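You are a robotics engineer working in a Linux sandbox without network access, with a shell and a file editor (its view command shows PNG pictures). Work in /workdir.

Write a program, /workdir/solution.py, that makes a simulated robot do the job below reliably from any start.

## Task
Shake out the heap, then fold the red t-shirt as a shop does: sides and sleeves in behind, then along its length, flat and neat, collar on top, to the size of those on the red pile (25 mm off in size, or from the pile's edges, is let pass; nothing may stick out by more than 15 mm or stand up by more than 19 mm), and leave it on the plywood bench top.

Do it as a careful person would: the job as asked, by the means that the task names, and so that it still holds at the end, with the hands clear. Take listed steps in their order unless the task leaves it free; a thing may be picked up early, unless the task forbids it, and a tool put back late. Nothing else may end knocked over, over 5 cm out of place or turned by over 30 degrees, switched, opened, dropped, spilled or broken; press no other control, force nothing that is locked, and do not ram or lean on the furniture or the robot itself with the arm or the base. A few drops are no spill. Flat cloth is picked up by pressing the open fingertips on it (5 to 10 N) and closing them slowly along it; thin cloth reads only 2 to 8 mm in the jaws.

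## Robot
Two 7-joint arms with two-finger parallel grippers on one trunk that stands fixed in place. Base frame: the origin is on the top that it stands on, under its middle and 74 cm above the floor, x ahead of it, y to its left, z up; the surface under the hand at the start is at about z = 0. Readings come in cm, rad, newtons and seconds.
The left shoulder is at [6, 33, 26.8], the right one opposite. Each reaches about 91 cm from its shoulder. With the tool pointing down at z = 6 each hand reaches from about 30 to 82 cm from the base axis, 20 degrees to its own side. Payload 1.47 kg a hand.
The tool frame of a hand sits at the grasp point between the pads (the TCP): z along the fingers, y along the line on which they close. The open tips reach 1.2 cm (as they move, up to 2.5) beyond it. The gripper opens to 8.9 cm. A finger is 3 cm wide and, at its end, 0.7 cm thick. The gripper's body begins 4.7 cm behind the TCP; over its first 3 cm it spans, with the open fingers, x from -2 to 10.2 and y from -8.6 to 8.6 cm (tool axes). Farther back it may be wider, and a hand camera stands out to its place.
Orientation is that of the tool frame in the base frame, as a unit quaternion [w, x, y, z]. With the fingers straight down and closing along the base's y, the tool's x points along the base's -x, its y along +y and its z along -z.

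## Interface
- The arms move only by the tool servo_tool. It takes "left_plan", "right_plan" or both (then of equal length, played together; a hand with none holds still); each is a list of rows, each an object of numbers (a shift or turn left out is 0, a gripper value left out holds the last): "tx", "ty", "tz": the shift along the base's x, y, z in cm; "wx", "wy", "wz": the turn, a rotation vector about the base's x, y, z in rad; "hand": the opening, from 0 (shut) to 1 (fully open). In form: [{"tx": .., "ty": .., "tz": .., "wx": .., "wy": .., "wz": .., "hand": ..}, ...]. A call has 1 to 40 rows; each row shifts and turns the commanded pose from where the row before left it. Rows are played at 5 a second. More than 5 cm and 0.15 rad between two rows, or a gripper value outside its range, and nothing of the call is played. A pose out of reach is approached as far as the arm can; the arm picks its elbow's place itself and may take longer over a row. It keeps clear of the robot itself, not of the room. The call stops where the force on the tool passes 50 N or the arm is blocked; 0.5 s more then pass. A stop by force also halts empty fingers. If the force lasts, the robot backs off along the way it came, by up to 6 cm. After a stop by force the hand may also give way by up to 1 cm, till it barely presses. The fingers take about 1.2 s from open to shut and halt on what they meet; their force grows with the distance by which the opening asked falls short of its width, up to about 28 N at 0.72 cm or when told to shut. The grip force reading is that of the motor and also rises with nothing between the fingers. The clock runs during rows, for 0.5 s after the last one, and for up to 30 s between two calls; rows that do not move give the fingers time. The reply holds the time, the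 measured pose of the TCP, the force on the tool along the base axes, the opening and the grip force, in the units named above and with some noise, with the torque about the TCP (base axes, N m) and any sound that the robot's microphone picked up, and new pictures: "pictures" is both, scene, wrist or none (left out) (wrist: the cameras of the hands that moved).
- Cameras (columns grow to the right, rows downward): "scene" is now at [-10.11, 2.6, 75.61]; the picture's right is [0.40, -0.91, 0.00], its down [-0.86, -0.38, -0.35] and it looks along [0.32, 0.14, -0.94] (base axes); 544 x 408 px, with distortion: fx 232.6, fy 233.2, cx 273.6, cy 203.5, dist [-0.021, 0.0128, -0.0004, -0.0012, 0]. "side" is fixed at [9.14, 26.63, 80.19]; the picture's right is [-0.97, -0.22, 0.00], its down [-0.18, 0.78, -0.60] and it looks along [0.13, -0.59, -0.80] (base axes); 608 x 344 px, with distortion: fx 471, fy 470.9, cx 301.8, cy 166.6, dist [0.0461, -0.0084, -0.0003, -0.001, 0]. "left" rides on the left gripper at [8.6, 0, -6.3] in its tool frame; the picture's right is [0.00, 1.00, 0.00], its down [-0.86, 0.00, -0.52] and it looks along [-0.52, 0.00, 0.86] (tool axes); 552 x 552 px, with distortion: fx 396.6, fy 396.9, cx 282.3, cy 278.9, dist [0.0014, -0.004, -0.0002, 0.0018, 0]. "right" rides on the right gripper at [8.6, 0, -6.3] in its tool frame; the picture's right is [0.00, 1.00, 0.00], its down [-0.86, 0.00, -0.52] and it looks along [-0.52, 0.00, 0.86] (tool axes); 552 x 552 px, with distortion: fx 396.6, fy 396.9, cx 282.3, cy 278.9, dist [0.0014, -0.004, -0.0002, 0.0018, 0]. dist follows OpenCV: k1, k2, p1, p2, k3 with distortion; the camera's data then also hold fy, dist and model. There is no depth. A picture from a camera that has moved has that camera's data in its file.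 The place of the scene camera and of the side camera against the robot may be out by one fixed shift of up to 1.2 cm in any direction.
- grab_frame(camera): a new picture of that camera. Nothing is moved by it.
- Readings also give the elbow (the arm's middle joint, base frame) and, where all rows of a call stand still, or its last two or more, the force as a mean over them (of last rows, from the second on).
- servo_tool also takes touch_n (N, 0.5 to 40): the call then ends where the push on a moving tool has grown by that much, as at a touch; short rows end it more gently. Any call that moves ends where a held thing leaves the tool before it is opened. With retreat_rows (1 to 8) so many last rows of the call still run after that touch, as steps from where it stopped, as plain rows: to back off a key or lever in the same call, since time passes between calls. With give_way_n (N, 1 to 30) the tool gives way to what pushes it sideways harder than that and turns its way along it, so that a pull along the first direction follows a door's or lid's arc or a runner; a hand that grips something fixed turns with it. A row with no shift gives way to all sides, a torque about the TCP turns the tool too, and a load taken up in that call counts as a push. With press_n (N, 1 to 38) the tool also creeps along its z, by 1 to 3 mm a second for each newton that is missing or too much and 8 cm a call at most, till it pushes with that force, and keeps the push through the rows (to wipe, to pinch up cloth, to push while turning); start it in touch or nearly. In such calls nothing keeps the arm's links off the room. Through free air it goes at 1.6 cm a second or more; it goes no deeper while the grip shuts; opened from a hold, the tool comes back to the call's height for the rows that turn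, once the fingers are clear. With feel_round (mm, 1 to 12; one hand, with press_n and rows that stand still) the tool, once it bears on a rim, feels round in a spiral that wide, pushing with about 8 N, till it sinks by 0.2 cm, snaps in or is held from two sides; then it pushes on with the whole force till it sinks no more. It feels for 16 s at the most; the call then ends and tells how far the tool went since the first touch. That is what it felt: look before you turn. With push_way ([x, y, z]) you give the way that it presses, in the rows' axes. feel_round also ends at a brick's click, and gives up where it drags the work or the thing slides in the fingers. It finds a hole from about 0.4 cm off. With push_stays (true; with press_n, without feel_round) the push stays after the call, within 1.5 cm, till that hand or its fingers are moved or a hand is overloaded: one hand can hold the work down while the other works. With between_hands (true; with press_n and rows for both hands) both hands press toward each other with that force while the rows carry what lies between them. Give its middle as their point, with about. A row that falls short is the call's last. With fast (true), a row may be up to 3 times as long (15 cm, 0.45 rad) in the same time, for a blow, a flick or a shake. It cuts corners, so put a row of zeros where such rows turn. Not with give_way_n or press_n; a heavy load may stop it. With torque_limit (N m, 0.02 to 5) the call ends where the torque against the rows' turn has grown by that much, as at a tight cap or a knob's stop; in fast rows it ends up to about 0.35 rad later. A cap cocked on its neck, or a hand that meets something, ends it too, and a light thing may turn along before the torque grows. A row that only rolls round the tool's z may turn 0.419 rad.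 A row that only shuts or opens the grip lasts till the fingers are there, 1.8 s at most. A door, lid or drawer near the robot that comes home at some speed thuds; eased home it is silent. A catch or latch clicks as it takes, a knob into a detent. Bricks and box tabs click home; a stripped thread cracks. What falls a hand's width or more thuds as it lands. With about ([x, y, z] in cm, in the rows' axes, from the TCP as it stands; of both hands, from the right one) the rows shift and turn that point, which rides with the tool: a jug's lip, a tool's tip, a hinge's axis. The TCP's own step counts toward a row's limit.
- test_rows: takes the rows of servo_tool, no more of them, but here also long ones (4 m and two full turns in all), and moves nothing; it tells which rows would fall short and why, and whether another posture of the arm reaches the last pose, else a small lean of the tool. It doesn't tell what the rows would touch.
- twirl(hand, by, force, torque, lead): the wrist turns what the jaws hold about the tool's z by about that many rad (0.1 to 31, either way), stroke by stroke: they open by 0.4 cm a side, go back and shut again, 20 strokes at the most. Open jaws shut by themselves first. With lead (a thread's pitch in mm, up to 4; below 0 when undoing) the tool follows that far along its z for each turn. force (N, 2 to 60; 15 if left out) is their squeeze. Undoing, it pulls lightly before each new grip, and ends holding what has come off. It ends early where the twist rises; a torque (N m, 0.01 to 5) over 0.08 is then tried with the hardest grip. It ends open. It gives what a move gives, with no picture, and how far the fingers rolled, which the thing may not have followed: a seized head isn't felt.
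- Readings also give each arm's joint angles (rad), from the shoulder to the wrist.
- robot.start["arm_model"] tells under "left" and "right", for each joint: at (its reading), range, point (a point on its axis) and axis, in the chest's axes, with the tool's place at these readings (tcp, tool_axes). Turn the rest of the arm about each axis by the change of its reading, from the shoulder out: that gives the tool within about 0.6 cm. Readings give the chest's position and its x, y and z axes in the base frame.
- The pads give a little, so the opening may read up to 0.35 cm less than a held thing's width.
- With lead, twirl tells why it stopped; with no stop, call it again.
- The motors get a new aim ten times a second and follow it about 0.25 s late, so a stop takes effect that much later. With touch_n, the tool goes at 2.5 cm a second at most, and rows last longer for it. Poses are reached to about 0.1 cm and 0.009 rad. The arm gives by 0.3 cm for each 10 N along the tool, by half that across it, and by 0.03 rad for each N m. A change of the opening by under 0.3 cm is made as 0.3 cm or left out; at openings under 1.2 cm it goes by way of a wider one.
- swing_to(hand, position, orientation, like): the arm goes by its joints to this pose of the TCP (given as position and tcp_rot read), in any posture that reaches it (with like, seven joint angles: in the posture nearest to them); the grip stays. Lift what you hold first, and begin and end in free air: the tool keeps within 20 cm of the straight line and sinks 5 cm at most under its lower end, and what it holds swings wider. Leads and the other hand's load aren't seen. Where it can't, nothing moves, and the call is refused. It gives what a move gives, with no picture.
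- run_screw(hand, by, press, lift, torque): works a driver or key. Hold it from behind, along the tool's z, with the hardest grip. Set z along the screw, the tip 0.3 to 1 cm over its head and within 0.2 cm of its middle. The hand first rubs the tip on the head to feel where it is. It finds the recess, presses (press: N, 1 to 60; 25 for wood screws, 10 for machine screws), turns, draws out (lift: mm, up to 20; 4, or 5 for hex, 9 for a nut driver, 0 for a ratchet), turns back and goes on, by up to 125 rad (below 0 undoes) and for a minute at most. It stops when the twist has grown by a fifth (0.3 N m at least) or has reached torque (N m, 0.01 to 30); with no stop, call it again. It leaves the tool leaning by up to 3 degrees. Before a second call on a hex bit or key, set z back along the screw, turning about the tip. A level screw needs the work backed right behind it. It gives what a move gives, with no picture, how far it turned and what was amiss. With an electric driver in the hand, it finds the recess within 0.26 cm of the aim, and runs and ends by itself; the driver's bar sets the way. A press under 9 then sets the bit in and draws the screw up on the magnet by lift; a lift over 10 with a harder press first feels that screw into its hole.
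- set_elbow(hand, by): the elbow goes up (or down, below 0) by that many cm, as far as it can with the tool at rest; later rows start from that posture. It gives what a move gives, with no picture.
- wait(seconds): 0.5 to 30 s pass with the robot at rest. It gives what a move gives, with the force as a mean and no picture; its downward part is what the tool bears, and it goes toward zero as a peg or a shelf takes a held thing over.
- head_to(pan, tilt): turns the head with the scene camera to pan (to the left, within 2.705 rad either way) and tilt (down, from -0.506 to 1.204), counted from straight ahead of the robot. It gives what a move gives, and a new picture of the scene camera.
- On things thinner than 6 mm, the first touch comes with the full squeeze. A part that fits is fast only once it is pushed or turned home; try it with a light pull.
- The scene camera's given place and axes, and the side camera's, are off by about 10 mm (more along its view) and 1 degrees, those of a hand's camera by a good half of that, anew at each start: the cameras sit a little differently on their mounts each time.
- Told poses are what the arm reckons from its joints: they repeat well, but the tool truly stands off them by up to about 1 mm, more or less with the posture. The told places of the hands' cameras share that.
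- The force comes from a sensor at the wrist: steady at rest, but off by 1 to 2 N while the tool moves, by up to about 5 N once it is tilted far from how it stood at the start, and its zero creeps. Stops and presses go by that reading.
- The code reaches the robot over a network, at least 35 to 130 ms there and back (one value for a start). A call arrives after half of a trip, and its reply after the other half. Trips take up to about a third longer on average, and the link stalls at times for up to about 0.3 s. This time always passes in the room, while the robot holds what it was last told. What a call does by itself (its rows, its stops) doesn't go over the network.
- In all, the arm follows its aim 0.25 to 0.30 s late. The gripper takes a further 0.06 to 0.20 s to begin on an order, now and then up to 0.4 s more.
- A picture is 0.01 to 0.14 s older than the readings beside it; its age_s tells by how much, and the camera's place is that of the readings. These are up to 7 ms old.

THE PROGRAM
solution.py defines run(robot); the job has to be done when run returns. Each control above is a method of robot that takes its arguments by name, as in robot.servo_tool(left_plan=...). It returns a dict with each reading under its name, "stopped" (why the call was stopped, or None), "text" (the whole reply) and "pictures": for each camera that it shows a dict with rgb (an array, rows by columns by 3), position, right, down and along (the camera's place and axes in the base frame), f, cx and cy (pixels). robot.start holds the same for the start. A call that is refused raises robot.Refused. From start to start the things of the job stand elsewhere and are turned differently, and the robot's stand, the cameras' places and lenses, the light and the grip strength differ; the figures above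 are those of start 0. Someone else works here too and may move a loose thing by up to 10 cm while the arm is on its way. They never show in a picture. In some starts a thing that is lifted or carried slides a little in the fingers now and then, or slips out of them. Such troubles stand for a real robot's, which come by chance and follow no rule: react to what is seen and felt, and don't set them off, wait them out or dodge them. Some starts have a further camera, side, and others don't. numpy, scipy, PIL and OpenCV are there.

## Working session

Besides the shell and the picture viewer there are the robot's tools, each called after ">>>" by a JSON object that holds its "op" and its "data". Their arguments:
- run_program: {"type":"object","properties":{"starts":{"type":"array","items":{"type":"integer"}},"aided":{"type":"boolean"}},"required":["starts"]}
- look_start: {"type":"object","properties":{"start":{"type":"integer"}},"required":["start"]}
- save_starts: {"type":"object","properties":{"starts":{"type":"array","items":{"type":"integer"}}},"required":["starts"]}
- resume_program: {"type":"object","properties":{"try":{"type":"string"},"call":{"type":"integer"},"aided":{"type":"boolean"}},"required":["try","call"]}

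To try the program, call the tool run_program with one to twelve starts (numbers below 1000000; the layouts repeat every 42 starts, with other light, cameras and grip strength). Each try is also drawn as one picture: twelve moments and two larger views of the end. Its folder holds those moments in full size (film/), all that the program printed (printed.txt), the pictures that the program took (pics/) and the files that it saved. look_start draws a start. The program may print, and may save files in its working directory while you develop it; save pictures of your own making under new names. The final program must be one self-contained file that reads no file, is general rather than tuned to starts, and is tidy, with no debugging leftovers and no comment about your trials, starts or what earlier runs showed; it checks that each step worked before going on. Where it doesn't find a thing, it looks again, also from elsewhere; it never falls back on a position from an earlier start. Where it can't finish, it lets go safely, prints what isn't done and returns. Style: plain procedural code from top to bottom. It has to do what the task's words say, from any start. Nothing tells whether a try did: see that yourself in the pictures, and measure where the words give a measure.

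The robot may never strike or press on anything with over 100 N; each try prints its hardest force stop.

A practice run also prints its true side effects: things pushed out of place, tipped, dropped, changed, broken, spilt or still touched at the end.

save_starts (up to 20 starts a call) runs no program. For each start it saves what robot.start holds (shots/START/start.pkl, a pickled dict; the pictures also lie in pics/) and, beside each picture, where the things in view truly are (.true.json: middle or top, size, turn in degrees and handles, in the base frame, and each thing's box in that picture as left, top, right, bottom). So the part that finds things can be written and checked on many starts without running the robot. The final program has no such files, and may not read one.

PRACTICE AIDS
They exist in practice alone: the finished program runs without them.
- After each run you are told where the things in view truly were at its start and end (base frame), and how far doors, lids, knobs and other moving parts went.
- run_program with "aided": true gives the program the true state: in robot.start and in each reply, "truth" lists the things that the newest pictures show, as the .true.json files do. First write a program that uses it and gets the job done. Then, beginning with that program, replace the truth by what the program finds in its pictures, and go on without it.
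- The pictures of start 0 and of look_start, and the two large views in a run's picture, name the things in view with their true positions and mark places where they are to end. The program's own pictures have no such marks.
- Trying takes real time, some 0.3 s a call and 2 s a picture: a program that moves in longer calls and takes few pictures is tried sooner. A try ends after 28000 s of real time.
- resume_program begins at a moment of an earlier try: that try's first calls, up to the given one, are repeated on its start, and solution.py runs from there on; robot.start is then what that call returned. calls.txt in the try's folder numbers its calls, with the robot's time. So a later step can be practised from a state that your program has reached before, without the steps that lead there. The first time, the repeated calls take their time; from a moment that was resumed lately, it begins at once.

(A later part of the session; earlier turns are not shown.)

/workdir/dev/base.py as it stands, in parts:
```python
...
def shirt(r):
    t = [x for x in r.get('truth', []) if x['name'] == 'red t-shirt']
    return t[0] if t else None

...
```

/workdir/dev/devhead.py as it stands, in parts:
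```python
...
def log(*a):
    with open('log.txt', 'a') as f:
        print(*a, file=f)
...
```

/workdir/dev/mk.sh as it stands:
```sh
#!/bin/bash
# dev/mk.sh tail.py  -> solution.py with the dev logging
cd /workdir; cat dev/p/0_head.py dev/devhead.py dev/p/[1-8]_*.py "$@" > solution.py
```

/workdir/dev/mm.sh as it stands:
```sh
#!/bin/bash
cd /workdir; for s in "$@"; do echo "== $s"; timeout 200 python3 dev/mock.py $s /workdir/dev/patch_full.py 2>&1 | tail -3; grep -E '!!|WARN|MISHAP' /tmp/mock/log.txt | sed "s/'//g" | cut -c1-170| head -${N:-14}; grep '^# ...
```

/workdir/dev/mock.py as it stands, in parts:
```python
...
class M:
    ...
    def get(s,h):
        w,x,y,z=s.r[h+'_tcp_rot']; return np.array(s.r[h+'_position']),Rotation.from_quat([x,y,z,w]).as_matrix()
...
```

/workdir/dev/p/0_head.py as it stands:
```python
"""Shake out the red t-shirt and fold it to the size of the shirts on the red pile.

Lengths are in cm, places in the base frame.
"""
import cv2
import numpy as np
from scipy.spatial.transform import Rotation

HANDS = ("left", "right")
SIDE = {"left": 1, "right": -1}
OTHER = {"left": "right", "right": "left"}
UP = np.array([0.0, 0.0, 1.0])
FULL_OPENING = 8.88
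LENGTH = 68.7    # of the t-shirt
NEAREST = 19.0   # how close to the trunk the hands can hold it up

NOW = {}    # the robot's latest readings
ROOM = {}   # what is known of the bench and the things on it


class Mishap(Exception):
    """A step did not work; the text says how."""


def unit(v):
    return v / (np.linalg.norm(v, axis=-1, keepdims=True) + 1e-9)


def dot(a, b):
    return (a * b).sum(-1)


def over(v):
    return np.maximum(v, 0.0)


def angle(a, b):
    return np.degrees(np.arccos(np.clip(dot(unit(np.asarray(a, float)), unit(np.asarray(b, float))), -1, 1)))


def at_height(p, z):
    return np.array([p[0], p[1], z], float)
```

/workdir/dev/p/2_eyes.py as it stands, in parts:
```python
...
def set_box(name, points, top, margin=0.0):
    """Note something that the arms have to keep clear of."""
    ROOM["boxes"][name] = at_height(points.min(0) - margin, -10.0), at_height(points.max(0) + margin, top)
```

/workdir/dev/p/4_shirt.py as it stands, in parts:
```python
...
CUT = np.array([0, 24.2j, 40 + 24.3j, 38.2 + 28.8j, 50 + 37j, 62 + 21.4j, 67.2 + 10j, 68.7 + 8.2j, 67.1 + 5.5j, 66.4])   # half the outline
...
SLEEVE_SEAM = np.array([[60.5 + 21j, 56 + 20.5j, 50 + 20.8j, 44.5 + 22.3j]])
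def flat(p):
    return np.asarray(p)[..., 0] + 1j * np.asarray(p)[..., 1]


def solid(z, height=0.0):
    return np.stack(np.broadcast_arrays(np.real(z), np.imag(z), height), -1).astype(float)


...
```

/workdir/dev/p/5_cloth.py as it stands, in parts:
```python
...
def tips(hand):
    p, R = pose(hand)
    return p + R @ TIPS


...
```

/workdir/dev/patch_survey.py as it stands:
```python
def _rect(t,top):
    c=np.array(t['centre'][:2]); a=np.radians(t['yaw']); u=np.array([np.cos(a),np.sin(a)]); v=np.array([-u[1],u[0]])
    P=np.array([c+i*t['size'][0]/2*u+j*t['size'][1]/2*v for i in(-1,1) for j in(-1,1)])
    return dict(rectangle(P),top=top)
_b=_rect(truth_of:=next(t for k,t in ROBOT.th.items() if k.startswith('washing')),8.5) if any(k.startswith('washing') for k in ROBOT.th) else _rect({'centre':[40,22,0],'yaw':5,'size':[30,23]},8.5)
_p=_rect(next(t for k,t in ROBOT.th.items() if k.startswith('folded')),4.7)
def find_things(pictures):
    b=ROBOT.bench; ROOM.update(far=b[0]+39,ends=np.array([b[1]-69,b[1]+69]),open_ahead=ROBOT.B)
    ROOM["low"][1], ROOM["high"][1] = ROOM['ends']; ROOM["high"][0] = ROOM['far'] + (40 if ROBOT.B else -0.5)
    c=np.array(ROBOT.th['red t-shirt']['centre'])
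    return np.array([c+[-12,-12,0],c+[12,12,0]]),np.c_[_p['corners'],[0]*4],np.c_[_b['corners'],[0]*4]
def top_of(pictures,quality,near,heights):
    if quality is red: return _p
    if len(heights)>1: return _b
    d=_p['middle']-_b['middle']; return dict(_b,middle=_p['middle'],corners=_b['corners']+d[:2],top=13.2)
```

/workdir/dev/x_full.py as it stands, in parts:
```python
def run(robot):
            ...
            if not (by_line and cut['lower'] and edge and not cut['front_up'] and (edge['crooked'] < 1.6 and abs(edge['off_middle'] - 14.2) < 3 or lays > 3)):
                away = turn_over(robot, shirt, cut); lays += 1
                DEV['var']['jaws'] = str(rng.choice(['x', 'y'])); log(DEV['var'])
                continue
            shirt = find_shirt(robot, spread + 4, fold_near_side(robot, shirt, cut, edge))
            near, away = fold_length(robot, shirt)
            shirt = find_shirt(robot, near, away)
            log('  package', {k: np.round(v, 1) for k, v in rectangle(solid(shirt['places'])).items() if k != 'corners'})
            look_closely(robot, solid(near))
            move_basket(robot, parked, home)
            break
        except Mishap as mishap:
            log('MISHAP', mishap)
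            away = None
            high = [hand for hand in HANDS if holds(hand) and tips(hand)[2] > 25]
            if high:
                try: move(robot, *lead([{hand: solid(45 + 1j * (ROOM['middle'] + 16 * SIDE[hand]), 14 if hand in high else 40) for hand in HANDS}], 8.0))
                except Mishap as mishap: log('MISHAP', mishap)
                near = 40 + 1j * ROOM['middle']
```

```bash
cd /workdir; cat > dev/patch_full.py <<'EOF'
exec(open('/workdir/dev/patch_survey.py').read())
_S={'last':'heap','n':0}
def find_basket(robot,near):
    look_closely(robot,near,near[2]); return near,_b['axis']
_full=np.r_[CUT, CUT[-2:0:-1].conj()]
def _shape():
    w,m,f=ROOM['way'],ROOM['middle'],ROOM['side_fold']
    c=sys._getframe(3)
    if c.f_code.co_name=='take_lowest':
        t=c.f_locals['travel']; d=t/abs(t); n=c.f_locals['start']+4*d
        return [n,n+25*d+12j*d,n+25*d-12j*d]
    if _S['last']=='heap':
        h=flat(np.array(ROBOT.th['red t-shirt']['centre'])); return h+12*np.exp(1j*np.arange(0,6.2,.7))
    if _S['last']=='shaken':
        # diagonal hold: the shirt lies turned by ~35 degrees
        ww=w if _S['n']>int(os.environ.get('WRONG',0)) else -w
        t=1j*ww*np.exp(1j*ww*np.radians(-20)); P=43+1j*np.clip(0.0, *ROOM["free"] + [38, -38])+(_full-35)*t
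        return np.minimum(P.real,60)+1j*P.imag
    P=f-14.2+1j*m+(_full-34.3)*1j*w
    if _S['last']=='turned': return np.minimum(P.real,f)+1j*P.imag
    if _S['last']=='strip': return np.clip(P.real,f-28.5,f)+1j*P.imag
    y=ROOM['last_fold']; return [f+1j*y,f-28.5+1j*y,f-28.5+1j*(y-37*w),f+1j*(y-37*w)]
def merged(pictures,quality,points):
    P=(np.array(_shape())-flat(points[0,0]))*4
    m=np.zeros(points.shape[:2],np.uint8); cv2.fillPoly(m,[np.round(np.c_[P.imag,P.real]).astype(np.int32)],1)
    return m.astype(float)
def seam_depth(shirt,origin,turn,side,seams):
    if seams is SLEEVE_SEAM: return 8.0 if _S['last'] in ('shaken','turned') else 0.0
    return 4.0 if _S['last']=='shaken' else 0.0
def _wrap(f,tag):
    def g(*a):
        r=f(*a); _S['last']=tag; _S['n']+=1; log('== done',tag); return r
    return g
shake_out=_wrap(shake_out,'shaken'); turn_over=_wrap(turn_over,'turned'); fold_near_side=_wrap(fold_near_side,'strip'); fold_length=_wrap(fold_length,'package')
def true_front_up(): return None
def log_grip(h): pass
_st=M.servo_tool
def _servo(s,**k):
    if k.get('touch_n')==3.0:
        L=75 if sys._getframe(4).f_code.co_name=='shake_out' else 65
        n=max(1,int(L-np.linalg.norm(tips('left')-tips('right'))))
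        for h in HANDS: k[h+'_plan']=k[h+'_plan'][:n]
    if k.get('touch_n')==7.0:
        for h in HANDS:
            if h+'_plan' in k: k[h+'_plan']=k[h+'_plan'][:5]
    r=_st(s,**k)
    r['pictures']={h:{'rgb':None,'position':tips(h)} for h in HANDS if h+'_plan' in k} if k.get('pictures') in('wrist','both') else {}
    r.pop('truth',None)
    return r
M.servo_tool=_servo
for h in HANDS: ROBOT.r[h+'_grasp_force']=0
_lc=look_closely
def look_closely(*a):
    r=_lc(*a)
    for h in HANDS: ROBOT.r[h+'_grasp_force']=NOW[h+'_grasp_force']=0
    return r
_lr=look_round
def look_round(*a):
    r=_lr(*a)
    for h in HANDS: ROBOT.r[h+'_grasp_force']=NOW[h+'_grasp_force']=0
    return r
EOF
export OPENBLAS_NUM_THREADS=1; dev/mk.sh dev/x_full.py; N=12 dev/mm.sh 1; cat /tmp/mock/log.txt | cut -c1-200 | tail -120
```

```text
== 1
  File "<string>", line 657, in carry_basket
  File "<string>", line 647, in basket_way
KeyError: 'heap'
#43 [    6 cpu 6.8] 104.2 13rows look_down<find_shirt  WARN {r short: 4.5} 
  !! {right farwall: (0.0, 10)} of 11
#51 [    7 cpu 7.7] 123.4 11rows pinch<fold_length<g  WARN {r walls: 0.6} 
  !! {right farwall: (0.0, 5)} of 6
#52 [    7 cpu 7.7] 125.2 6rows pinch<fold_length<g  WARN {r walls: 0.5} 
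  !! {right farwall: (0.2, 0)} of 8
#53 [    8 cpu 8.3] 127.4 8rows fold_length<g  WARN {r walls: 0.7} 
#61 [    9 cpu 8.8] 141.9 4rows look_closely<look_closely<find_basket   
  cuts []
#24 [    2 cpu 2.0] 49.1 11rows pinch<pick_up<shake_out   
    r [25.18, -5.04, 3.31] F [0.0, 0.0, 0.0] w 6.0/0 q [-0.8, -0.6, 1.8, 2.5, 0.8, 1.0, -0.4] el [-2, -17, 50] off 17 tilt 13
#25 [    2 cpu 2.1] 50.6 set_elbow pinch<pick_up<shake_out   
    r [25.18, -5.04, 3.31] F [0.0, 0.0, 0.0] w 6.0/0 q [-1.5, -0.2, 2.5, 2.5, 0.2, 0.7, 0.0] el [9, -24, 55] off 3 tilt 13
#26 [    2 cpu 2.1] 52.0 4rows pinch<pick_up<shake_out   
    r [25.18, -5.04, 3.31] F [0.0, 0.0, 0.0] w 0.4/25 q [-1.5, -0.2, 2.5, 2.5, 0.2, 0.7, 0.0] el [9, -24, 55] off 3 tilt 13
#27 [    3 cpu 3.1] 58.8 31rows look_at<take_lowest<shake_out   
    l [34.87, 13.48, 46.22] F [0.0, 0.0, 0.0] w 3.5/0 q [0.1, -0.6, 0.4, 1.9, 0.1, 1.6, 1.0] el [-5, 32, 54] off 8 tilt 13
    r [56.0, -25.01, 32.35] F [0.0, 0.0, 0.0] w 0.4/25 q [-1.8, -0.3, 1.8, 1.6, 0.3, 1.4, -0.4] el [13, -24, 54] off 8 tilt 0
  corner (29.4+13.2j)
#28 [    3 cpu 3.2] 61.0 8rows pinch<take_lowest<shake_out   
    l [30.72, 11.63, 3.32] F [0.0, 0.0, 0.0] w 4.5/0 q [0.4, 0.1, 0.3, 2.6, -0.1, 0.7, -0.2] el [12, 28, 56] off 1 tilt 13
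#29 [    3 cpu 3.2] 62.4 4rows pinch<take_lowest<shake_out   
    l [30.72, 11.63, 3.32] F [0.0, 0.0, 0.0] w 0.4/25 q [0.4, 0.1, 0.3, 2.6, -0.1, 0.7, -0.2] el [12, 28, 56] off 1 tilt 13
#30 [    4 cpu 4.3] 69.6 33rows look_at<take_lowest<shake_out   
    l [55.97, 25.03, 32.36] F [0.0, 0.0, 0.0] w 0.4/25 q [0.2, 0.1, -0.0, 1.7, 0.0, 1.4, -0.2] el [14, 32, 55] off 0 tilt 0
    r [34.86, -13.49, 46.2] F [0.0, 0.0, 0.0] w 3.5/0 q [-1.0, -1.1, 0.7, 1.8, 0.8, 1.9, 0.3] el [-3, -11, 44] off 30 tilt 13
  corner (29.4-13j)
#31 [    4 cpu 4.4] 71.1 set_elbow pinch<take_lowest<shake_out   
    r [34.86, -13.49, 46.2] F [0.0, 0.0, 0.0] w 3.5/0 q [0.6, -0.5, 0.1, 1.9, -0.1, 1.6, 1.2] el [-2, -38, 55] off 2 tilt 13
#32 [    4 cpu 4.5] 73.3 8rows pinch<take_lowest<shake_out   
    r [30.61, -11.39, 3.35] F [0.0, 0.0, 0.0] w 4.5/0 q [0.9, 0.1, -0.1, 2.6, -0.0, 0.7, -0.1] el [12, -28, 56] off 0 tilt 13
#33 [    4 cpu 4.5] 74.7 4rows pinch<take_lowest<shake_out   
    r [30.61, -11.39, 3.35] F [0.0, 0.0, 0.0] w 0.4/25 q [0.9, 0.1, -0.1, 2.6, -0.0, 0.7, -0.1] el [12, -28, 56] off 0 tilt 13
#34 [    4 cpu 4.8] 76.9 8rows shake<shake_out<g   
    l [41.59, 30.37, 60.3] F [0.0, 0.0, 0.0] w 0.4/25 q [0.1, -0.1, -0.1, 1.1, 0.2, 2.0, -0.2] el [7, 34, 57] off 0 tilt 13
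    r [41.52, -29.74, 60.32] F [0.0, 0.0, 0.0] w 0.4/25 q [0.6, -0.2, -0.3, 1.1, -0.2, 2.0, 0.2] el [7, -34, 57] off 1 tilt 13
#35 [    5 cpu 4.9] 80.5 22rows shake<shake_out<g   
    l [41.59, 37.87, 60.3] F [0.0, 0.0, 0.0] w 0.4/25 q [0.0, -0.1, -0.3, 1.0, 0.2, 2.1, -0.4] el [9, 34, 56] off 1 tilt 13
    r [41.52, -37.24, 60.32] F [0.0, 0.0, 0.0] w 0.4/25 q [0.5, -0.2, -0.4, 1.1, -0.2, 2.0, -0.0] el [6, -35, 56] off 2 tilt 13
  length 75.0
#36 [    5 cpu 5.0] 82.1 5rows shake<shake_out<g   
    l [41.59, 36.87, 60.3] F [0.0, 0.0, 0.0] w 0.4/25 q [0.1, -0.1, -0.3, 1.0, 0.2, 2.1, -0.4] el [8, 34, 56] off 1 tilt 13
    r [41.52, -36.24, 60.32] F [0.0, 0.0, 0.0] w 0.4/25 q [0.5, -0.2, -0.4, 1.1, -0.2, 2.0, 0.0] el [6, -35, 56] off 2 tilt 13
#37 [    5 cpu 5.6] 85.9 16rows lay<shake_out<g   
    l [59.72, 37.22, 4.05] F [0.0, 0.0, 0.0] w 0.4/25 q [0.1, 0.5, -0.2, 2.0, 0.6, 0.6, -1.1] el [24, 32, 51] off 3 tilt 13
    r [59.74, -37.22, 4.05] F [0.0, 0.0, 0.0] w 0.4/25 q [0.5, 0.6, -0.7, 2.0, 0.9, 0.8, -1.3] el [25, -26, 49] off 9 tilt 13
== done shaken
#38 [    5 cpu 5.7] 89.3 14rows look_down<find_shirt   
    l [33.55, 15.95, 58.16] F [0.0, 0.0, 0.0] w 3.5/0 q [0.2, -0.5, 0.3, 1.5, -0.0, 1.8, 0.5] el [-3, 34, 55] off 5 tilt 20
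    r [33.61, -15.95, 58.16] F [0.0, 0.0, 0.0] w 3.5/0 q [0.9, -0.4, -0.1, 1.5, -0.3, 1.8, 0.7] el [2, -40, 56] off 2 tilt 20
  cuts [(134, 8.0), (86, 8.0), (82, 8.0)]
  cut 1 (31.1-32.9j) 70.1 hem 1.0 (0.1+24.1j) -0.4 neck 4.0 true front None
  far edge 62 -25.4 -9.1 crooked 1.4
#39 [    6 cpu 5.9] 91.9 10rows pinch<turn_over<g   
    l [36.42, 30.93, 3.31] F [0.0, 0.0, 0.0] w 4.5/0 q [0.2, 0.0, -0.1, 2.6, -0.1, 0.7, -0.1] el [12, 32, 56] off 0 tilt 13
    r [16.6, -25.05, 3.52] F [0.0, 0.0, 0.0] w 4.5/0 q [0.9, -0.5, -0.7, 3.1, -0.2, 0.9, 0.5] el [3, -43, 55] off 8 tilt 26
#40 [    6 cpu 5.9] 93.7 6rows pinch<turn_over<g   
    l [35.66, 28.81, 3.31] F [0.0, 0.0, 0.0] w 0.4/25 q [0.2, 0.0, -0.1, 2.7, -0.0, 0.7, -0.1] el [12, 32, 56] off 0 tilt 13
    r [17.38, -22.95, 3.52] F [0.0, 0.0, 0.0] w 0.4/25 q [1.1, -0.4, -0.7, 3.0, -0.1, 0.9, 0.5] el [5, -42, 55] off 7 tilt 26
#41 [    6 cpu 6.7] 99.5 26rows lay<turn_over<g   
    l [62.78, 15.94, 3.96] F [0.0, 0.0, 0.0] w 0.4/25 q [0.4, 0.6, -0.0, 1.9, -0.6, 0.5, 0.3] el [25, 26, 49] off 0 tilt 20
    r [63.1, -40.73, 4.04] F [0.0, 0.0, 0.0] w 0.4/25 q [2.3, -0.7, -2.4, 1.9, -0.5, 0.6, 0.9] el [23, -47, 47] off 12 tilt 13
== done turned
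{'jaws': 'x', 'stretch': 1.5, 'opening': 4.5, 'arc': 1.0, 'inset': 3.5, 'peak': 16.0}
#42 [    6 cpu 6.7] 101.0 set_elbow look_down<find_shirt   
    r [63.1, -40.73, 4.04] F [0.0, 0.0, 0.0] w 0.4/25 q [2.9, -0.5, -3.0, 1.9, 0.2, 0.6, 0.4] el [25, -38, 49] off 2 tilt 13
#43 [    6 cpu 6.8] 104.2 13rows look_down<find_shirt  WARN {'r short': 4.5} 
    l [34.09, 4.98, 58.14] F [0.0, 0.0, 0.0] w 3.5/0 q [0.5, -0.2, 0.4, 1.2, -0.2, 1.8, 0.8] el [5, 31, 56] off 2 tilt 20
    r [33.01, -26.98, 58.94] F [0.0, 0.0, 0.0] w 3.5/0 q [3.0, 0.5, -2.9, 1.4, 0.1, 2.0, 0.1] el [-3, -30, 55] off 5 tilt 13
  cuts [(130, 8.0), (76, 8.0)]
  cut 1 (51.2-45.3j) 89.9 hem 0.99 24j 0.0 neck 0.0 true front None
  far edge 59 -14.3 -14.2 crooked 0.0
#44 [    7 cpu 6.9] 107.7 swing_to swing<pinch<fold_near_side   
    r [33.01, -26.98, 58.94] F [0.0, 0.0, 0.0] w 3.5/0 q [0.3, -0.5, 0.0, 1.4, -0.1, 2.0, 0.2] el [-2, -35, 55] off 0 tilt 13
#45 [    7 cpu 7.0] 110.5 11rows pinch<fold_near_side<g   
    l [17.93, 4.02, 3.38] F [0.0, 0.0, 0.0] w 4.5/0 q [0.9, 0.0, 0.4, 2.6, -0.1, 0.7, -0.2] el [9, 27, 56] off 0 tilt 13
    r [29.57, -42.58, 3.38] F [0.0, 0.0, 0.0] w 4.5/0 q [0.5, -0.4, -1.2, 2.9, -0.4, 0.6, -1.9] el [0, -42, 54] off 11 tilt 13
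#46 [    7 cpu 7.1] 112.0 set_elbow pinch<fold_near_side<g   
    r [29.57, -42.58, 3.38] F [0.0, 0.0, 0.0] w 4.5/0 q [-0.1, -0.2, -0.4, 2.9, 0.2, 0.5, -2.3] el [4, -35, 56] off 2 tilt 13
#47 [    7 cpu 7.1] 113.8 6rows pinch<fold_near_side<g   
    l [20.18, 4.02, 3.38] F [0.0, 0.0, 0.0] w 0.4/25 q [0.8, 0.1, 0.3, 2.6, -0.2, 0.7, -0.3] el [9, 27, 56] off 1 tilt 13
    r [31.82, -42.58, 3.38] F [0.0, 0.0, 0.0] w 0.4/25 q [-0.1, -0.1, -0.4, 2.8, 0.3, 0.5, -2.3] el [6, -35, 56] off 2 tilt 13
  flaps {'left': np.float64(16.02000205957359), 'right': np.float64(4.38000210263802)} sleeve 50.1 51.2
#48 [    7 cpu 7.4] 115.6 6rows fold_near_side<g   
    l [35.39, 4.91, 15.52] F [0.0, 0.0, 0.0] w 0.4/25 q [0.7, -0.1, 0.1, 2.4, 0.0, 0.9, -0.8] el [7, 31, 57] off 0 tilt 0
    r [36.0, -42.93, 7.03] F [0.0, 0.0, 0.0] w 0.4/25 q [-0.1, -0.1, -0.4, 2.7, 0.2, 0.7, -2.2] el [6, -35, 57] off 2 tilt 13
#49 [    7 cpu 7.4] 117.4 6rows fold_near_side<g   
    l [52.2, 5.3, 3.92] F [0.0, 0.0, 0.0] w 0.4/25 q [0.5, 0.5, -0.0, 2.0, 0.0, 0.7, -1.0] el [22, 23, 50] off 0 tilt 0
    r [40.62, -43.32, 3.84] F [0.0, 0.0, 0.0] w 0.4/25 q [-0.0, 0.1, -0.3, 2.6, 0.4, 0.6, -2.3] el [14, -35, 55] off 1 tilt 13
== done strip
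#50 [    7 cpu 7.6] 120.6 13rows look_down<find_shirt   
    l [36.08, 5.02, 58.14] F [0.0, 0.0, 0.0] w 3.5/0 q [0.7, -0.1, 0.2, 1.2, -0.3, 1.8, 0.8] el [6, 31, 57] off 1 tilt 20
    r [36.08, -26.97, 58.11] F [0.0, 0.0, 0.0] w 3.5/0 q [-0.2, -0.6, 0.2, 1.6, 0.1, 1.8, 0.0] el [-5, -30, 54] off 6 tilt 20
  !! {'right farwall': (0.0, 10)} of 11
#51 [    7 cpu 7.7] 123.4 11rows pinch<fold_length<g  WARN {'r walls': 0.6} 
    l [40.48, 18.94, 3.11] F [0.0, 0.0, 0.0] w 5.0/0 q [0.5, 0.1, -0.1, 2.6, 0.0, 0.4, 0.7] el [13, 30, 55] off 0 tilt 0
    r [62.64, 19.35, 3.35] F [0.0, 0.0, 0.0] w 5.0/0 q [0.6, 1.3, 0.6, 0.6, -0.7, 1.1, 0.4] el [29, -15, 29] off 3 tilt 13
  !! {'right farwall': (0.0, 5)} of 6
#52 [    7 cpu 7.7] 125.2 6rows pinch<fold_length<g  WARN {'r walls': 0.5} 
    l [40.48, 16.44, 3.11] F [0.0, 0.0, 0.0] w 0.4/25 q [0.6, 0.1, -0.1, 2.6, 0.0, 0.5, 0.8] el [14, 29, 55] off 0 tilt 0
    r [62.64, 16.85, 3.35] F [0.0, 0.0, 0.0] w 0.4/25 q [0.4, 1.2, 0.6, 0.9, -0.8, 1.0, 0.5] el [31, -18, 33] off 6 tilt 13
  strip 68.8 28.5 arm 32.3 drag 11.5 rise 0.0
  !! {'right farwall': (0.2, 0)} of 8
#53 [    8 cpu 8.3] 127.4 8rows fold_length<g  WARN {'r walls': 0.7} 
    l [40.48, 17.46, 16.64] F [0.0, 0.0, 0.0] w 0.4/25 q [0.5, -0.2, -0.1, 2.5, -0.0, 0.9, 0.4] el [5, 34, 57] off 1 tilt 0
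    r [62.58, 17.22, 16.41] F [0.0, 0.0, 0.0] w 0.4/25 q [0.2, 1.0, 0.8, 1.2, -0.7, 0.8, 0.5] el [31, -24, 41] off 10 tilt 26
#54 [    8 cpu 8.3] 129.6 8rows fold_length<g   
    l [40.48, -13.99, 20.39] F [0.0, 0.0, 0.0] w 0.4/25 q [0.8, 0.4, 0.2, 1.6, -0.1, 1.2, 1.0] el [17, 21, 52] off 1 tilt 0
    r [62.15, -14.97, 19.49] F [0.0, 0.0, 0.0] w 0.4/25 q [-1.1, 0.9, 1.4, 2.2, -0.3, 0.2, 0.2] el [21, -51, 45] off 22 tilt 52
#55 [    8 cpu 8.4] 131.4 6rows fold_length<g   
    l [40.07, -35.86, 4.25] F [0.0, 0.0, 0.0] w 0.4/25 q [1.0, 1.1, 0.1, 1.1, -0.2, 0.7, 1.2] el [20, 8, 36] off 2 tilt 20
    r [62.15, -37.55, 3.49] F [0.0, 0.0, 0.0] w 0.4/25 q [-1.4, 1.3, 1.1, 2.0, -0.4, 0.5, -0.3] el [15, -61, 33] off 27 tilt 52
== done package
#56 [    8 cpu 8.5] 132.9 set_elbow look_down<find_shirt   
    r [62.15, -37.55, 3.49] F [0.0, 0.0, 0.0] w 0.4/25 q [-0.4, 0.6, 0.1, 1.9, 1.2, 0.9, -1.3] el [26, -42, 48] off 1 tilt 52
#57 [    8 cpu 8.6] 136.1 13rows look_down<find_shirt   
    l [37.04, 5.03, 57.59] F [0.0, 0.0, 0.0] w 3.5/0 q [0.9, -0.2, 0.1, 1.4, -0.3, 1.7, 0.8] el [5, 33, 57] off 0 tilt 26
    r [37.74, -41.81, 57.55] F [0.0, 0.0, 0.0] w 3.5/0 q [-0.5, -0.4, -0.0, 1.6, 0.4, 1.8, -0.9] el [-1, -29, 55] off 1 tilt 26
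  package {'middle': array([ 51.2, -22.5,   0. ]), 'axis': array([0., 1., 0.]), 'length': np.float64(37.0), 'width': np.float64(28.5)}
#58 [    8 cpu 8.7] 137.5 4rows look_closely<look_closely   
    l [43.0, 30.99, 33.99] F [0.0, 0.0, 0.0] w 3.5/0 q [0.7, -0.4, -0.5, 2.1, -0.2, 1.4, 0.3] el [2, 40, 55] off 7 tilt 0
    r [49.7, -18.05, 46.91] F [0.0, 0.0, 0.0] w 0.4/25 q [-0.5, -0.2, 0.7, 1.6, 0.2, 1.5, -0.1] el [5, -29, 56] off 4 tilt 13
#59 [    8 cpu 8.7] 138.9 4rows look_closely<look_closely   
    r [52.18, -29.77, 46.91] F [0.0, 0.0, 0.0] w 0.4/25 q [-0.6, -0.2, 0.5, 1.6, 0.2, 1.5, -0.3] el [7, -30, 56] off 3 tilt 13
#60 [    8 cpu 8.8] 140.5 5rows look_closely<look_closely<find_basket   
    r [27.83, -65.47, 46.91] F [0.0, 0.0, 0.0] w 0.4/25 q [-1.1, -0.4, 0.1, 1.8, 0.0, 1.5, 0.0] el [3, -27, 56] off 1 tilt 13
#61 [    9 cpu 8.8] 141.9 4rows look_closely<look_closely<find_basket   
    r [17.03, -70.71, 46.91] F [0.0, 0.0, 0.0] w 0.4/25 q [-1.1, -0.4, -0.1, 1.8, -0.0, 1.5, -0.2] el [3, -28, 56] off 2 tilt 13
```

```bash
cd /workdir; python3 - <<'EOF'
import re
s=open('dev/x_full.py').read()
s=s.replace("""            look_closely(robot, solid(near))
""","""            look_closely(robot, solid(near))
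            del ROOM['boxes']['basket']
            set_box('heap', solid(shirt['places']), 4.0, 1.0)
""")
open('dev/x_full.py','w').write(s)
EOF
export OPENBLAS_NUM_THREADS=1; dev/mk.sh dev/x_full.py; N=12 dev/mm.sh 1 17 15 5 6 11 19 23 39 21
```

```text
== 1
#43 [    6 cpu 6.6] 104.2 13rows look_down<find_shirt  WARN {r short: 4.5} 
  !! {right farwall: (0.0, 10)} of 11
#51 [    7 cpu 7.4] 123.4 11rows pinch<fold_length<g  WARN {r walls: 0.6} 
  !! {right farwall: (0.0, 5)} of 6
#52 [    7 cpu 7.5] 125.2 6rows pinch<fold_length<g  WARN {r walls: 0.5} 
  !! {right farwall: (0.2, 0)} of 8
#53 [    8 cpu 8.0] 127.4 8rows fold_length<g  WARN {r walls: 0.7} 
#70 [    9 cpu 9.0] 160.9 4rows look_closely<look_closely<find_basket   
== 17
#24 [    2 cpu 1.9] 48.1 11rows pinch<pick_up<shake_out  WARN {r walls: 1.2} 
  !! {right farwall: (0.1, 2)} of 9
#49 [    7 cpu 7.7] 120.2 9rows fold_length<g  WARN {r walls: 0.6} 
  !! {left short: (29.6, 13)} of 15
#53 [    8 cpu 8.0] 130.1 15rows look_down<find_shirt  WARN {l clash: 2.3, r clash: 2.3} 
MISHAP the left arm has no room
#55 [    8 cpu 8.2] 133.1 set_elbow look_down<find_shirt  WARN {l walls: 7.7, l short: 37.5} 
  !! {left short: (33.7, 2)} of 9
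#56 [    8 cpu 8.2] 135.5 9rows look_down<find_shirt  WARN {l short: 31.7} 
#58 [    8 cpu 8.7] 139.4 9rows pinch<pick_up<shake_out  WARN {l short: 26.7} 
#60 [    8 cpu 8.7] 142.3 4rows pinch<pick_up<shake_out  WARN {l short: 31.5} 
MISHAP the left arm has no room
#113 [   17 cpu 17.1] 270.6 4rows look_closely<look_closely<find_basket   
== 15
#38 [    5 cpu 5.4] 89.4 12rows pinch<turn_over<g  WARN {r walls: 0.6} 
#49 [    7 cpu 7.2] 117.3 6rows pinch<fold_length<g  WARN {r short: 9.2} 
  !! {right short: (0.5, 5)} of 8
#51 [    7 cpu 7.7] 121.0 8rows fold_length<g  WARN {r short: 7.5} 
#67 [    8 cpu 8.6] 152.0 4rows look_closely<look_closely<find_basket   
== 5
#27 [    3 cpu 3.0] 57.7 8rows pinch<take_lowest<shake_out  WARN {l basket/12: 2.0} 
#28 [    3 cpu 3.0] 59.1 4rows pinch<take_lowest<shake_out  WARN {l basket/12: 2.0} 
#29 [    4 cpu 3.9] 65.9 31rows look_at<take_lowest<shake_out  WARN {l basket/12: 2.0} 
#33 [    4 cpu 4.4] 75.5 22rows shake<shake_out<g  WARN {r short: 2.9} 
#34 [    4 cpu 4.5] 77.1 5rows shake<shake_out<g  WARN {r short: 8.2} 
#37 [    5 cpu 5.3] 86.2 16rows look_down<find_shirt  WARN {r short: 4.0} 
#54 [    8 cpu 8.0] 129.6 14rows look_down<find_shirt  WARN {l clash: 2.1, r clash: 2.1} 
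#68 [    8 cpu 8.7] 154.1 4rows look_closely<look_closely<find_basket   
== 6
#27 [    3 cpu 3.0] 57.3 8rows pinch<take_lowest<shake_out  WARN {l basket/12: 2.5} 
#28 [    3 cpu 3.0] 58.7 4rows pinch<take_lowest<shake_out  WARN {l basket/12: 2.5} 
#29 [    4 cpu 3.9] 64.9 28rows look_at<take_lowest<shake_out  WARN {l basket/12: 2.5} 
#37 [    5 cpu 5.3] 85.4 16rows look_down<find_shirt  WARN {r short: 5.2} 
#67 [    8 cpu 8.6] 151.6 4rows look_closely<look_closely<find_basket   
== 11
#15 [    1 cpu 1.0] 29.0 13rows carry_basket<move_basket  WARN {l heap/10: 3.2} 
#16 [    1 cpu 1.0] 29.8 1rows carry_basket<move_basket  WARN {l heap/10: 3.2} 
#17 [    1 cpu 1.2] 34.6 21rows carry_basket<move_basket  WARN {l heap/12: 1.0} 
#42 [    6 cpu 6.4] 101.9 13rows look_down<find_shirt  WARN {l short: 4.1} 
  !! {arms: (0.3, 5)} of 17
#54 [    8 cpu 7.9] 132.0 17rows look_down<find_shirt  WARN {l clash: 3.2, r clash: 3.2} 
#67 [    8 cpu 8.6] 156.4 4rows look_closely<look_closely<find_basket   
== 19
  !! {left backwall: (0.6, 8)} of 12
#37 [    5 cpu 5.4] 87.9 12rows pinch<turn_over<g  WARN {l walls: 0.6} 
#48 [    7 cpu 7.7] 118.1 8rows fold_length<g  WARN {l clash: 2.3, r clash: 2.3} 
  !! {arms: (1.1, 5)} of 14
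#51 [    8 cpu 7.9] 125.7 14rows look_down<find_shirt  WARN {l clash: 5.2, r clash: 5.2} 
#65 [    8 cpu 8.6] 151.8 4rows look_closely<look_closely<find_basket   
== 23
  !! {left sidewall: (0.3, 8)} of 34
#28 [    3 cpu 2.9] 59.0 8rows pinch<take_lowest<shake_out  WARN {l pile/12: 1.3} 
#29 [    3 cpu 2.9] 60.4 4rows pinch<take_lowest<shake_out  WARN {l pile/12: 1.3} 
#30 [    4 cpu 3.8] 66.8 29rows look_at<take_lowest<shake_out  WARN {l pile/12: 1.3} 
  !! {arms: (0.1, 7)} of 11
#44 [    6 cpu 6.5] 104.8 11rows pinch<fold_near_side<g  WARN {l clash: 2.4, r clash: 2.4} 
#68 [    8 cpu 8.5] 154.3 4rows look_closely<look_closely<find_basket   
== 39
  !! {right backwall: (1.7, 6)} of 34
#27 [    3 cpu 2.9] 57.4 34rows look_at<take_lowest<shake_out  WARN {r walls: 1.8} 
#39 [    5 cpu 5.5] 89.4 16rows look_down<find_shirt  WARN {r short: 2.8} 
  !! {arms: (0.4, 5)} of 16
#56 [    8 cpu 8.3] 133.8 16rows look_down<find_shirt  WARN {l clash: 3.6, r clash: 3.6} 
#65 [    9 cpu 8.8] 151.0 20rows carry_basket<move_basket  WARN {r short: 2.7} 
#70 [    9 cpu 9.1] 158.7 4rows look_closely<look_closely<find_basket   
== 21
#38 [    5 cpu 5.7] 89.8 12rows pinch<turn_over<g  WARN {r walls: 1.2} 
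  !! {right farwall: (0.0, 10)} of 11
#47 [    7 cpu 7.3] 114.6 11rows pinch<fold_length<g  WARN {r walls: 0.6} 
  !! {right farwall: (0.0, 5)} of 6
#48 [    7 cpu 7.4] 116.4 6rows pinch<fold_length<g  WARN {r walls: 0.5} 
  !! {right farwall: (0.2, 0)} of 7
#49 [    8 cpu 7.9] 118.4 7rows fold_length<g  WARN {r walls: 0.7} 
#66 [    9 cpu 8.9] 152.1 4rows look_closely<look_closely<find_basket   
```

```bash
cd /workdir; export OPENBLAS_NUM_THREADS=1; N=1 dev/mm.sh 17 >/dev/null; grep -n -A32 'done strip' /tmp/mock/log.txt | cut -c1-190 | head -50; N=1 dev/mm.sh 19 > /dev/null;  grep -n -A26 'done strip' /tmp/mock/log.txt | cut -c1-190 | head -50; grep work /tmp/mock/log.txt
```

```text
143:== done strip
144-#46 [    6 cpu 6.7] 113.0 13rows look_down<find_shirt   
145-    l [35.08, 14.08, 58.13] F [0.0, 0.0, 0.0] w 3.5/0 q [0.8, -0.4, -0.1, 1.4, -0.3, 1.8, 0.7] el [2, 37, 56] off 1 tilt 20
146-    r [35.07, -17.9, 58.1] F [0.0, 0.0, 0.0] w 3.5/0 q [-0.2, -0.5, 0.4, 1.5, 0.1, 1.8, 0.2] el [-4, -29, 54] off 10 tilt 20
147-#47 [    6 cpu 6.8] 116.0 12rows pinch<fold_length<g   
148-    l [37.51, 27.94, 3.14] F [0.0, 0.0, 0.0] w 5.0/0 q [0.7, -0.1, -0.6, 2.8, -0.1, 0.4, 0.7] el [10, 33, 56] off 1 tilt 0
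149-    r [59.26, 28.09, 3.47] F [0.0, 0.0, 0.0] w 5.0/0 q [0.7, 1.4, 0.7, 0.6, -1.0, 0.9, 0.7] el [27, -12, 28] off 3 tilt 26
150-#48 [    7 cpu 6.9] 117.8 6rows pinch<fold_length<g   
151-    l [37.51, 25.44, 3.14] F [0.0, 0.0, 0.0] w 0.4/25 q [0.8, -0.0, -0.6, 2.8, -0.1, 0.4, 0.8] el [10, 33, 56] off 1 tilt 0
152-    r [59.26, 25.59, 3.47] F [0.0, 0.0, 0.0] w 0.4/25 q [0.6, 1.3, 0.6, 0.9, -1.0, 0.8, 0.8] el [29, -15, 32] off 6 tilt 26
153-  strip 68.8 28.5 arm 32.3 drag 8.9 rise 0.0
154-  !! {'right farwall': (0.1, 2)} of 9
155-#49 [    7 cpu 7.4] 120.2 9rows fold_length<g  WARN {'r walls': 0.6} 
156-    l [37.51, 31.18, 9.4] F [0.0, 0.0, 0.0] w 0.4/25 q [0.7, -0.3, -0.7, 2.8, -0.3, 0.7, 0.3] el [3, 39, 56] off 6 tilt 0
157-    r [59.77, 30.37, 8.86] F [0.0, 0.0, 0.0] w 0.4/25 q [0.4, 1.4, 1.0, 0.8, -0.9, 0.6, -0.3] el [31, -17, 29] off 9 tilt 39
158-#50 [    7 cpu 7.5] 122.6 9rows fold_length<g   
159-    l [37.51, -7.55, 13.4] F [0.0, 0.0, 0.0] w 0.4/25 q [1.1, 0.3, -0.2, 2.0, 0.1, 0.9, 0.9] el [13, 22, 54] off 1 tilt 0
160-    r [60.16, -7.95, 13.16] F [0.0, 0.0, 0.0] w 0.4/25 q [-0.7, 1.1, 1.4, 1.8, -0.8, 0.9, -1.3] el [29, -47, 39] off 23 tilt 26
161-#51 [    7 cpu 7.5] 125.0 9rows fold_length<g   
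162-    l [37.51, -30.12, 4.4] F [0.0, 0.0, 0.0] w 0.4/25 q [1.2, 1.1, -0.1, 0.9, 0.1, 1.2, 1.1] el [18, 7, 36] off 1 tilt 0
163-    r [59.67, -31.32, 3.48] F [0.0, 0.0, 0.0] w 0.4/25 q [-1.4, 1.4, 1.2, 2.0, -0.6, 0.7, -0.8] el [17, -61, 30] off 30 tilt 52
164-== done package
165-#52 [    7 cpu 7.7] 126.5 set_elbow look_down<find_shirt   
166-    r [59.67, -31.32, 3.48] F [0.0, 0.0, 0.0] w 0.4/25 q [-0.4, 0.6, 0.1, 1.9, 1.1, 1.0, -1.9] el [26, -40, 48] off 2 tilt 52
167-  !! {'left short': (29.6, 13)} of 15
168-#53 [    7 cpu 7.8] 130.1 15rows look_down<find_shirt  WARN {'l clash': 2.3, 'r clash': 2.3} 
169-    l [37.03, 4.95, 57.59] F [0.0, 0.0, 0.0] w 3.5/0 q [0.8, 0.9, -0.3, -0.0, -0.2, 2.7, 0.5] el [25, 15, 40] off 32 tilt 26
170-    r [35.04, -32.91, 58.95] F [0.0, 0.0, 0.0] w 3.5/0 q [-0.5, -0.5, 0.2, 1.4, 0.2, 2.0, -0.2] el [-1, -28, 55] off 5 tilt 13
171-  package {'middle': array([ 48.2, -16. ,   0. ]), 'axis': array([0., 1., 0.]), 'length': np.float64(37.0), 'width': np.float64(28.5)}
172-#54 [    7 cpu 7.8] 131.6 set_elbow look_closely<look_closely   
173-    l [37.03, 4.95, 57.59] F [0.0, 0.0, 0.0] w 3.5/0 q [0.8, 0.9, -0.3, -0.0, -0.1, 2.7, 0.5] el [25, 15, 41] off 31 tilt 26
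174-MISHAP the left arm has no room
175-#55 [    8 cpu 7.9] 133.1 set_elbow look_down<find_shirt  WARN {'l walls': 7.7, 'l short': 37.5} 
--
281:== done strip
282-#91 [   15 cpu 15.0] 224.7 13rows look_down<find_shirt   
283-    l [35.08, 14.07, 58.14] F [0.0, 0.0, 0.0] w 3.5/0 q [2.4, 0.7, -2.5, 1.4, 0.5, 1.9, 0.1] el [-3, 20, 52] off 18 tilt 20
284-    r [35.07, -17.9, 58.1] F [0.0, 0.0, 0.0] w 3.5/0 q [-0.1, -0.5, 0.4, 1.5, 0.1, 1.8, 0.3] el [-4, -30, 55] off 8 tilt 20
285-#92 [   15 cpu 15.0] 228.2 swing_to swing<pinch<fold_length   
286-    l [35.08, 14.07, 58.14] F [0.0, 0.0, 0.0] w 3.5/0 q [0.8, -0.4, 0.0, 1.4, -0.2, 1.8, 0.7] el [2, 37, 56] off 0 tilt 20
287-#93 [   15 cpu 15.1] 231.0 11rows pinch<fold_length<g   
288-    l [37.48, 27.99, 3.11] F [0.0, 0.0, 0.0] w 5.0/0 q [0.6, -0.1, -0.5, 2.8, -0.1, 0.4, 0.7] el [10, 33, 56] off 1 tilt 0
289-    r [59.23, 28.1, 3.5] F [0.0, 0.0, 0.0] w 5.0/0 q [0.7, 1.4, 0.6, 0.7, -1.0, 0.9, 0.7] el [27, -12, 28] off 3 tilt 26
290-#94 [   15 cpu 15.1] 232.8 6rows pinch<fold_length<g   
291-    l [37.48, 25.49, 3.11] F [0.0, 0.0, 0.0] w 0.4/25 q [0.7, -0.0, -0.5, 2.8, -0.0, 0.4, 0.8] el [10, 33, 56] off 1 tilt 0
292-    r [59.23, 25.6, 3.5] F [0.0, 0.0, 0.0] w 0.4/25 q [0.6, 1.2, 0.6, 0.9, -1.0, 0.8, 0.8] el [29, -15, 32] off 6 tilt 26
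293-  strip 68.8 28.5 arm 32.3 drag 8.9 rise 0.0
294-  !! {'right farwall': (0.1, 2)} of 9
295-#95 [   15 cpu 15.6] 235.2 9rows fold_length<g  WARN {'r walls': 0.6} 
296-    l [37.48, 31.21, 9.4] F [0.0, 0.0, 0.0] w 0.4/25 q [0.6, -0.3, -0.6, 2.8, -0.3, 0.7, 0.3] el [3, 38, 56] off 5 tilt 0
142:== done strip
143-#45 [    7 cpu 6.8] 111.1 13rows look_down<find_shirt   
144-    l [34.08, 20.52, 58.1] F [0.0, 0.0, 0.0] w 3.5/0 q [-0.2, -0.6, 0.4, 1.5, 0.2, 1.8, 0.2] el [-5, 28, 54] off 11 tilt 20
145-    r [34.1, -11.49, 58.13] F [0.0, 0.0, 0.0] w 3.5/0 q [0.4, -0.4, 0.3, 1.4, -0.1, 1.8, 0.6] el [1, -34, 56] off 4 tilt 20
146-#46 [    7 cpu 6.9] 114.1 12rows pinch<fold_length<g   
147-    l [59.72, -24.48, 3.47] F [0.0, 0.0, 0.0] w 5.0/0 q [0.6, 1.3, 0.7, 0.8, -0.9, 0.9, 0.6] el [29, 14, 30] off 5 tilt 20
148-    r [34.64, -23.82, 3.32] F [0.0, 0.0, 0.0] w 5.0/0 q [0.3, -0.0, -0.1, 2.7, 0.3, 0.6, 0.5] el [11, -32, 56] off 0 tilt 13
149-#47 [    7 cpu 6.9] 115.9 6rows pinch<fold_length<g   
150-    l [59.72, -21.98, 3.47] F [0.0, 0.0, 0.0] w 0.4/25 q [0.5, 1.2, 0.7, 1.0, -0.9, 0.9, 0.7] el [30, 17, 33] off 7 tilt 20
151-    r [34.64, -21.32, 3.32] F [0.0, 0.0, 0.0] w 0.4/25 q [0.4, -0.0, -0.0, 2.7, 0.3, 0.6, 0.6] el [11, -31, 56] off 0 tilt 13
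152-  strip 68.8 28.5 arm 30.7 drag 8.8 rise 0.0
153-#48 [    7 cpu 7.4] 118.1 8rows fold_length<g  WARN {'l clash': 2.3, 'r clash': 2.3} 
154-    l [59.24, -26.19, 7.27] F [0.0, 0.0, 0.0] w 0.4/25 q [0.6, 1.1, 0.5, 1.0, -1.1, 0.8, 1.3] el [28, 14, 35] off 5 tilt 32
155-    r [34.18, -25.56, 7.62] F [0.0, 0.0, 0.0] w 0.4/25 q [0.2, -0.3, -0.0, 2.9, 0.2, 0.6, 0.5] el [2, -34, 56] off 0 tilt 7
156-#49 [    7 cpu 7.4] 120.3 8rows fold_length<g   
157-    l [60.43, 4.08, 9.42] F [0.0, 0.0, 0.0] w 0.4/25 q [-0.1, 0.8, 0.8, 1.5, -0.6, 1.1, 0.8] el [30, 31, 45] off 10 tilt 0
158-    r [33.65, 5.43, 9.34] F [0.0, 0.0, 0.0] w 0.4/25 q [0.4, 0.2, 0.6, 2.3, -0.5, 0.6, 1.4] el [14, -27, 55] off 3 tilt 13
159-#50 [    7 cpu 7.5] 122.3 7rows fold_length<g   
160-    l [60.43, 30.2, 4.42] F [0.0, 0.0, 0.0] w 0.4/25 q [-0.6, 0.7, 0.8, 1.9, -0.6, 0.8, 0.5] el [25, 42, 48] off 11 tilt 0
161-    r [33.65, 31.55, 4.34] F [0.0, 0.0, 0.0] w 0.4/25 q [1.0, 1.0, 0.5, 1.1, -0.7, 1.1, 1.6] el [20, -9, 37] off 5 tilt 13
162-== done package
163-  !! {'arms': (1.1, 5)} of 14
164-#51 [    7 cpu 7.6] 125.7 14rows look_down<find_shirt  WARN {'l clash': 5.2, 'r clash': 5.2} 
165-    l [35.07, 35.53, 58.94] F [0.0, 0.0, 0.0] w 3.5/0 q [-1.2, -0.6, 0.4, 1.4, 0.4, 2.1, -0.5] el [4, 21, 54] off 12 tilt 13
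166-    r [36.07, -5.0, 58.13] F [0.0, 0.0, 0.0] w 3.5/0 q [0.4, -0.1, 0.4, 1.2, -0.2, 1.8, 0.8] el [6, -31, 56] off 2 tilt 20
167-  package {'middle': array([47.2, 18.8,  0. ]), 'axis': array([0., 1., 0.]), 'length': np.float64(37.0), 'width': np.float64(28.5)}
168-#52 [    7 cpu 7.6] 127.3 5rows look_closely<look_closely   
  work {'free': array([-45. ,  38.9]), 'way': -1, 'size': (np.float64(38.70000530707137), np.float64(28.80000561114862)), 'middle': np.float64(4.502176666259764), 'side_fold': 61.5, 'last_fold': np.float64(0.15217135918839375)} [-10.6  38.9]
```

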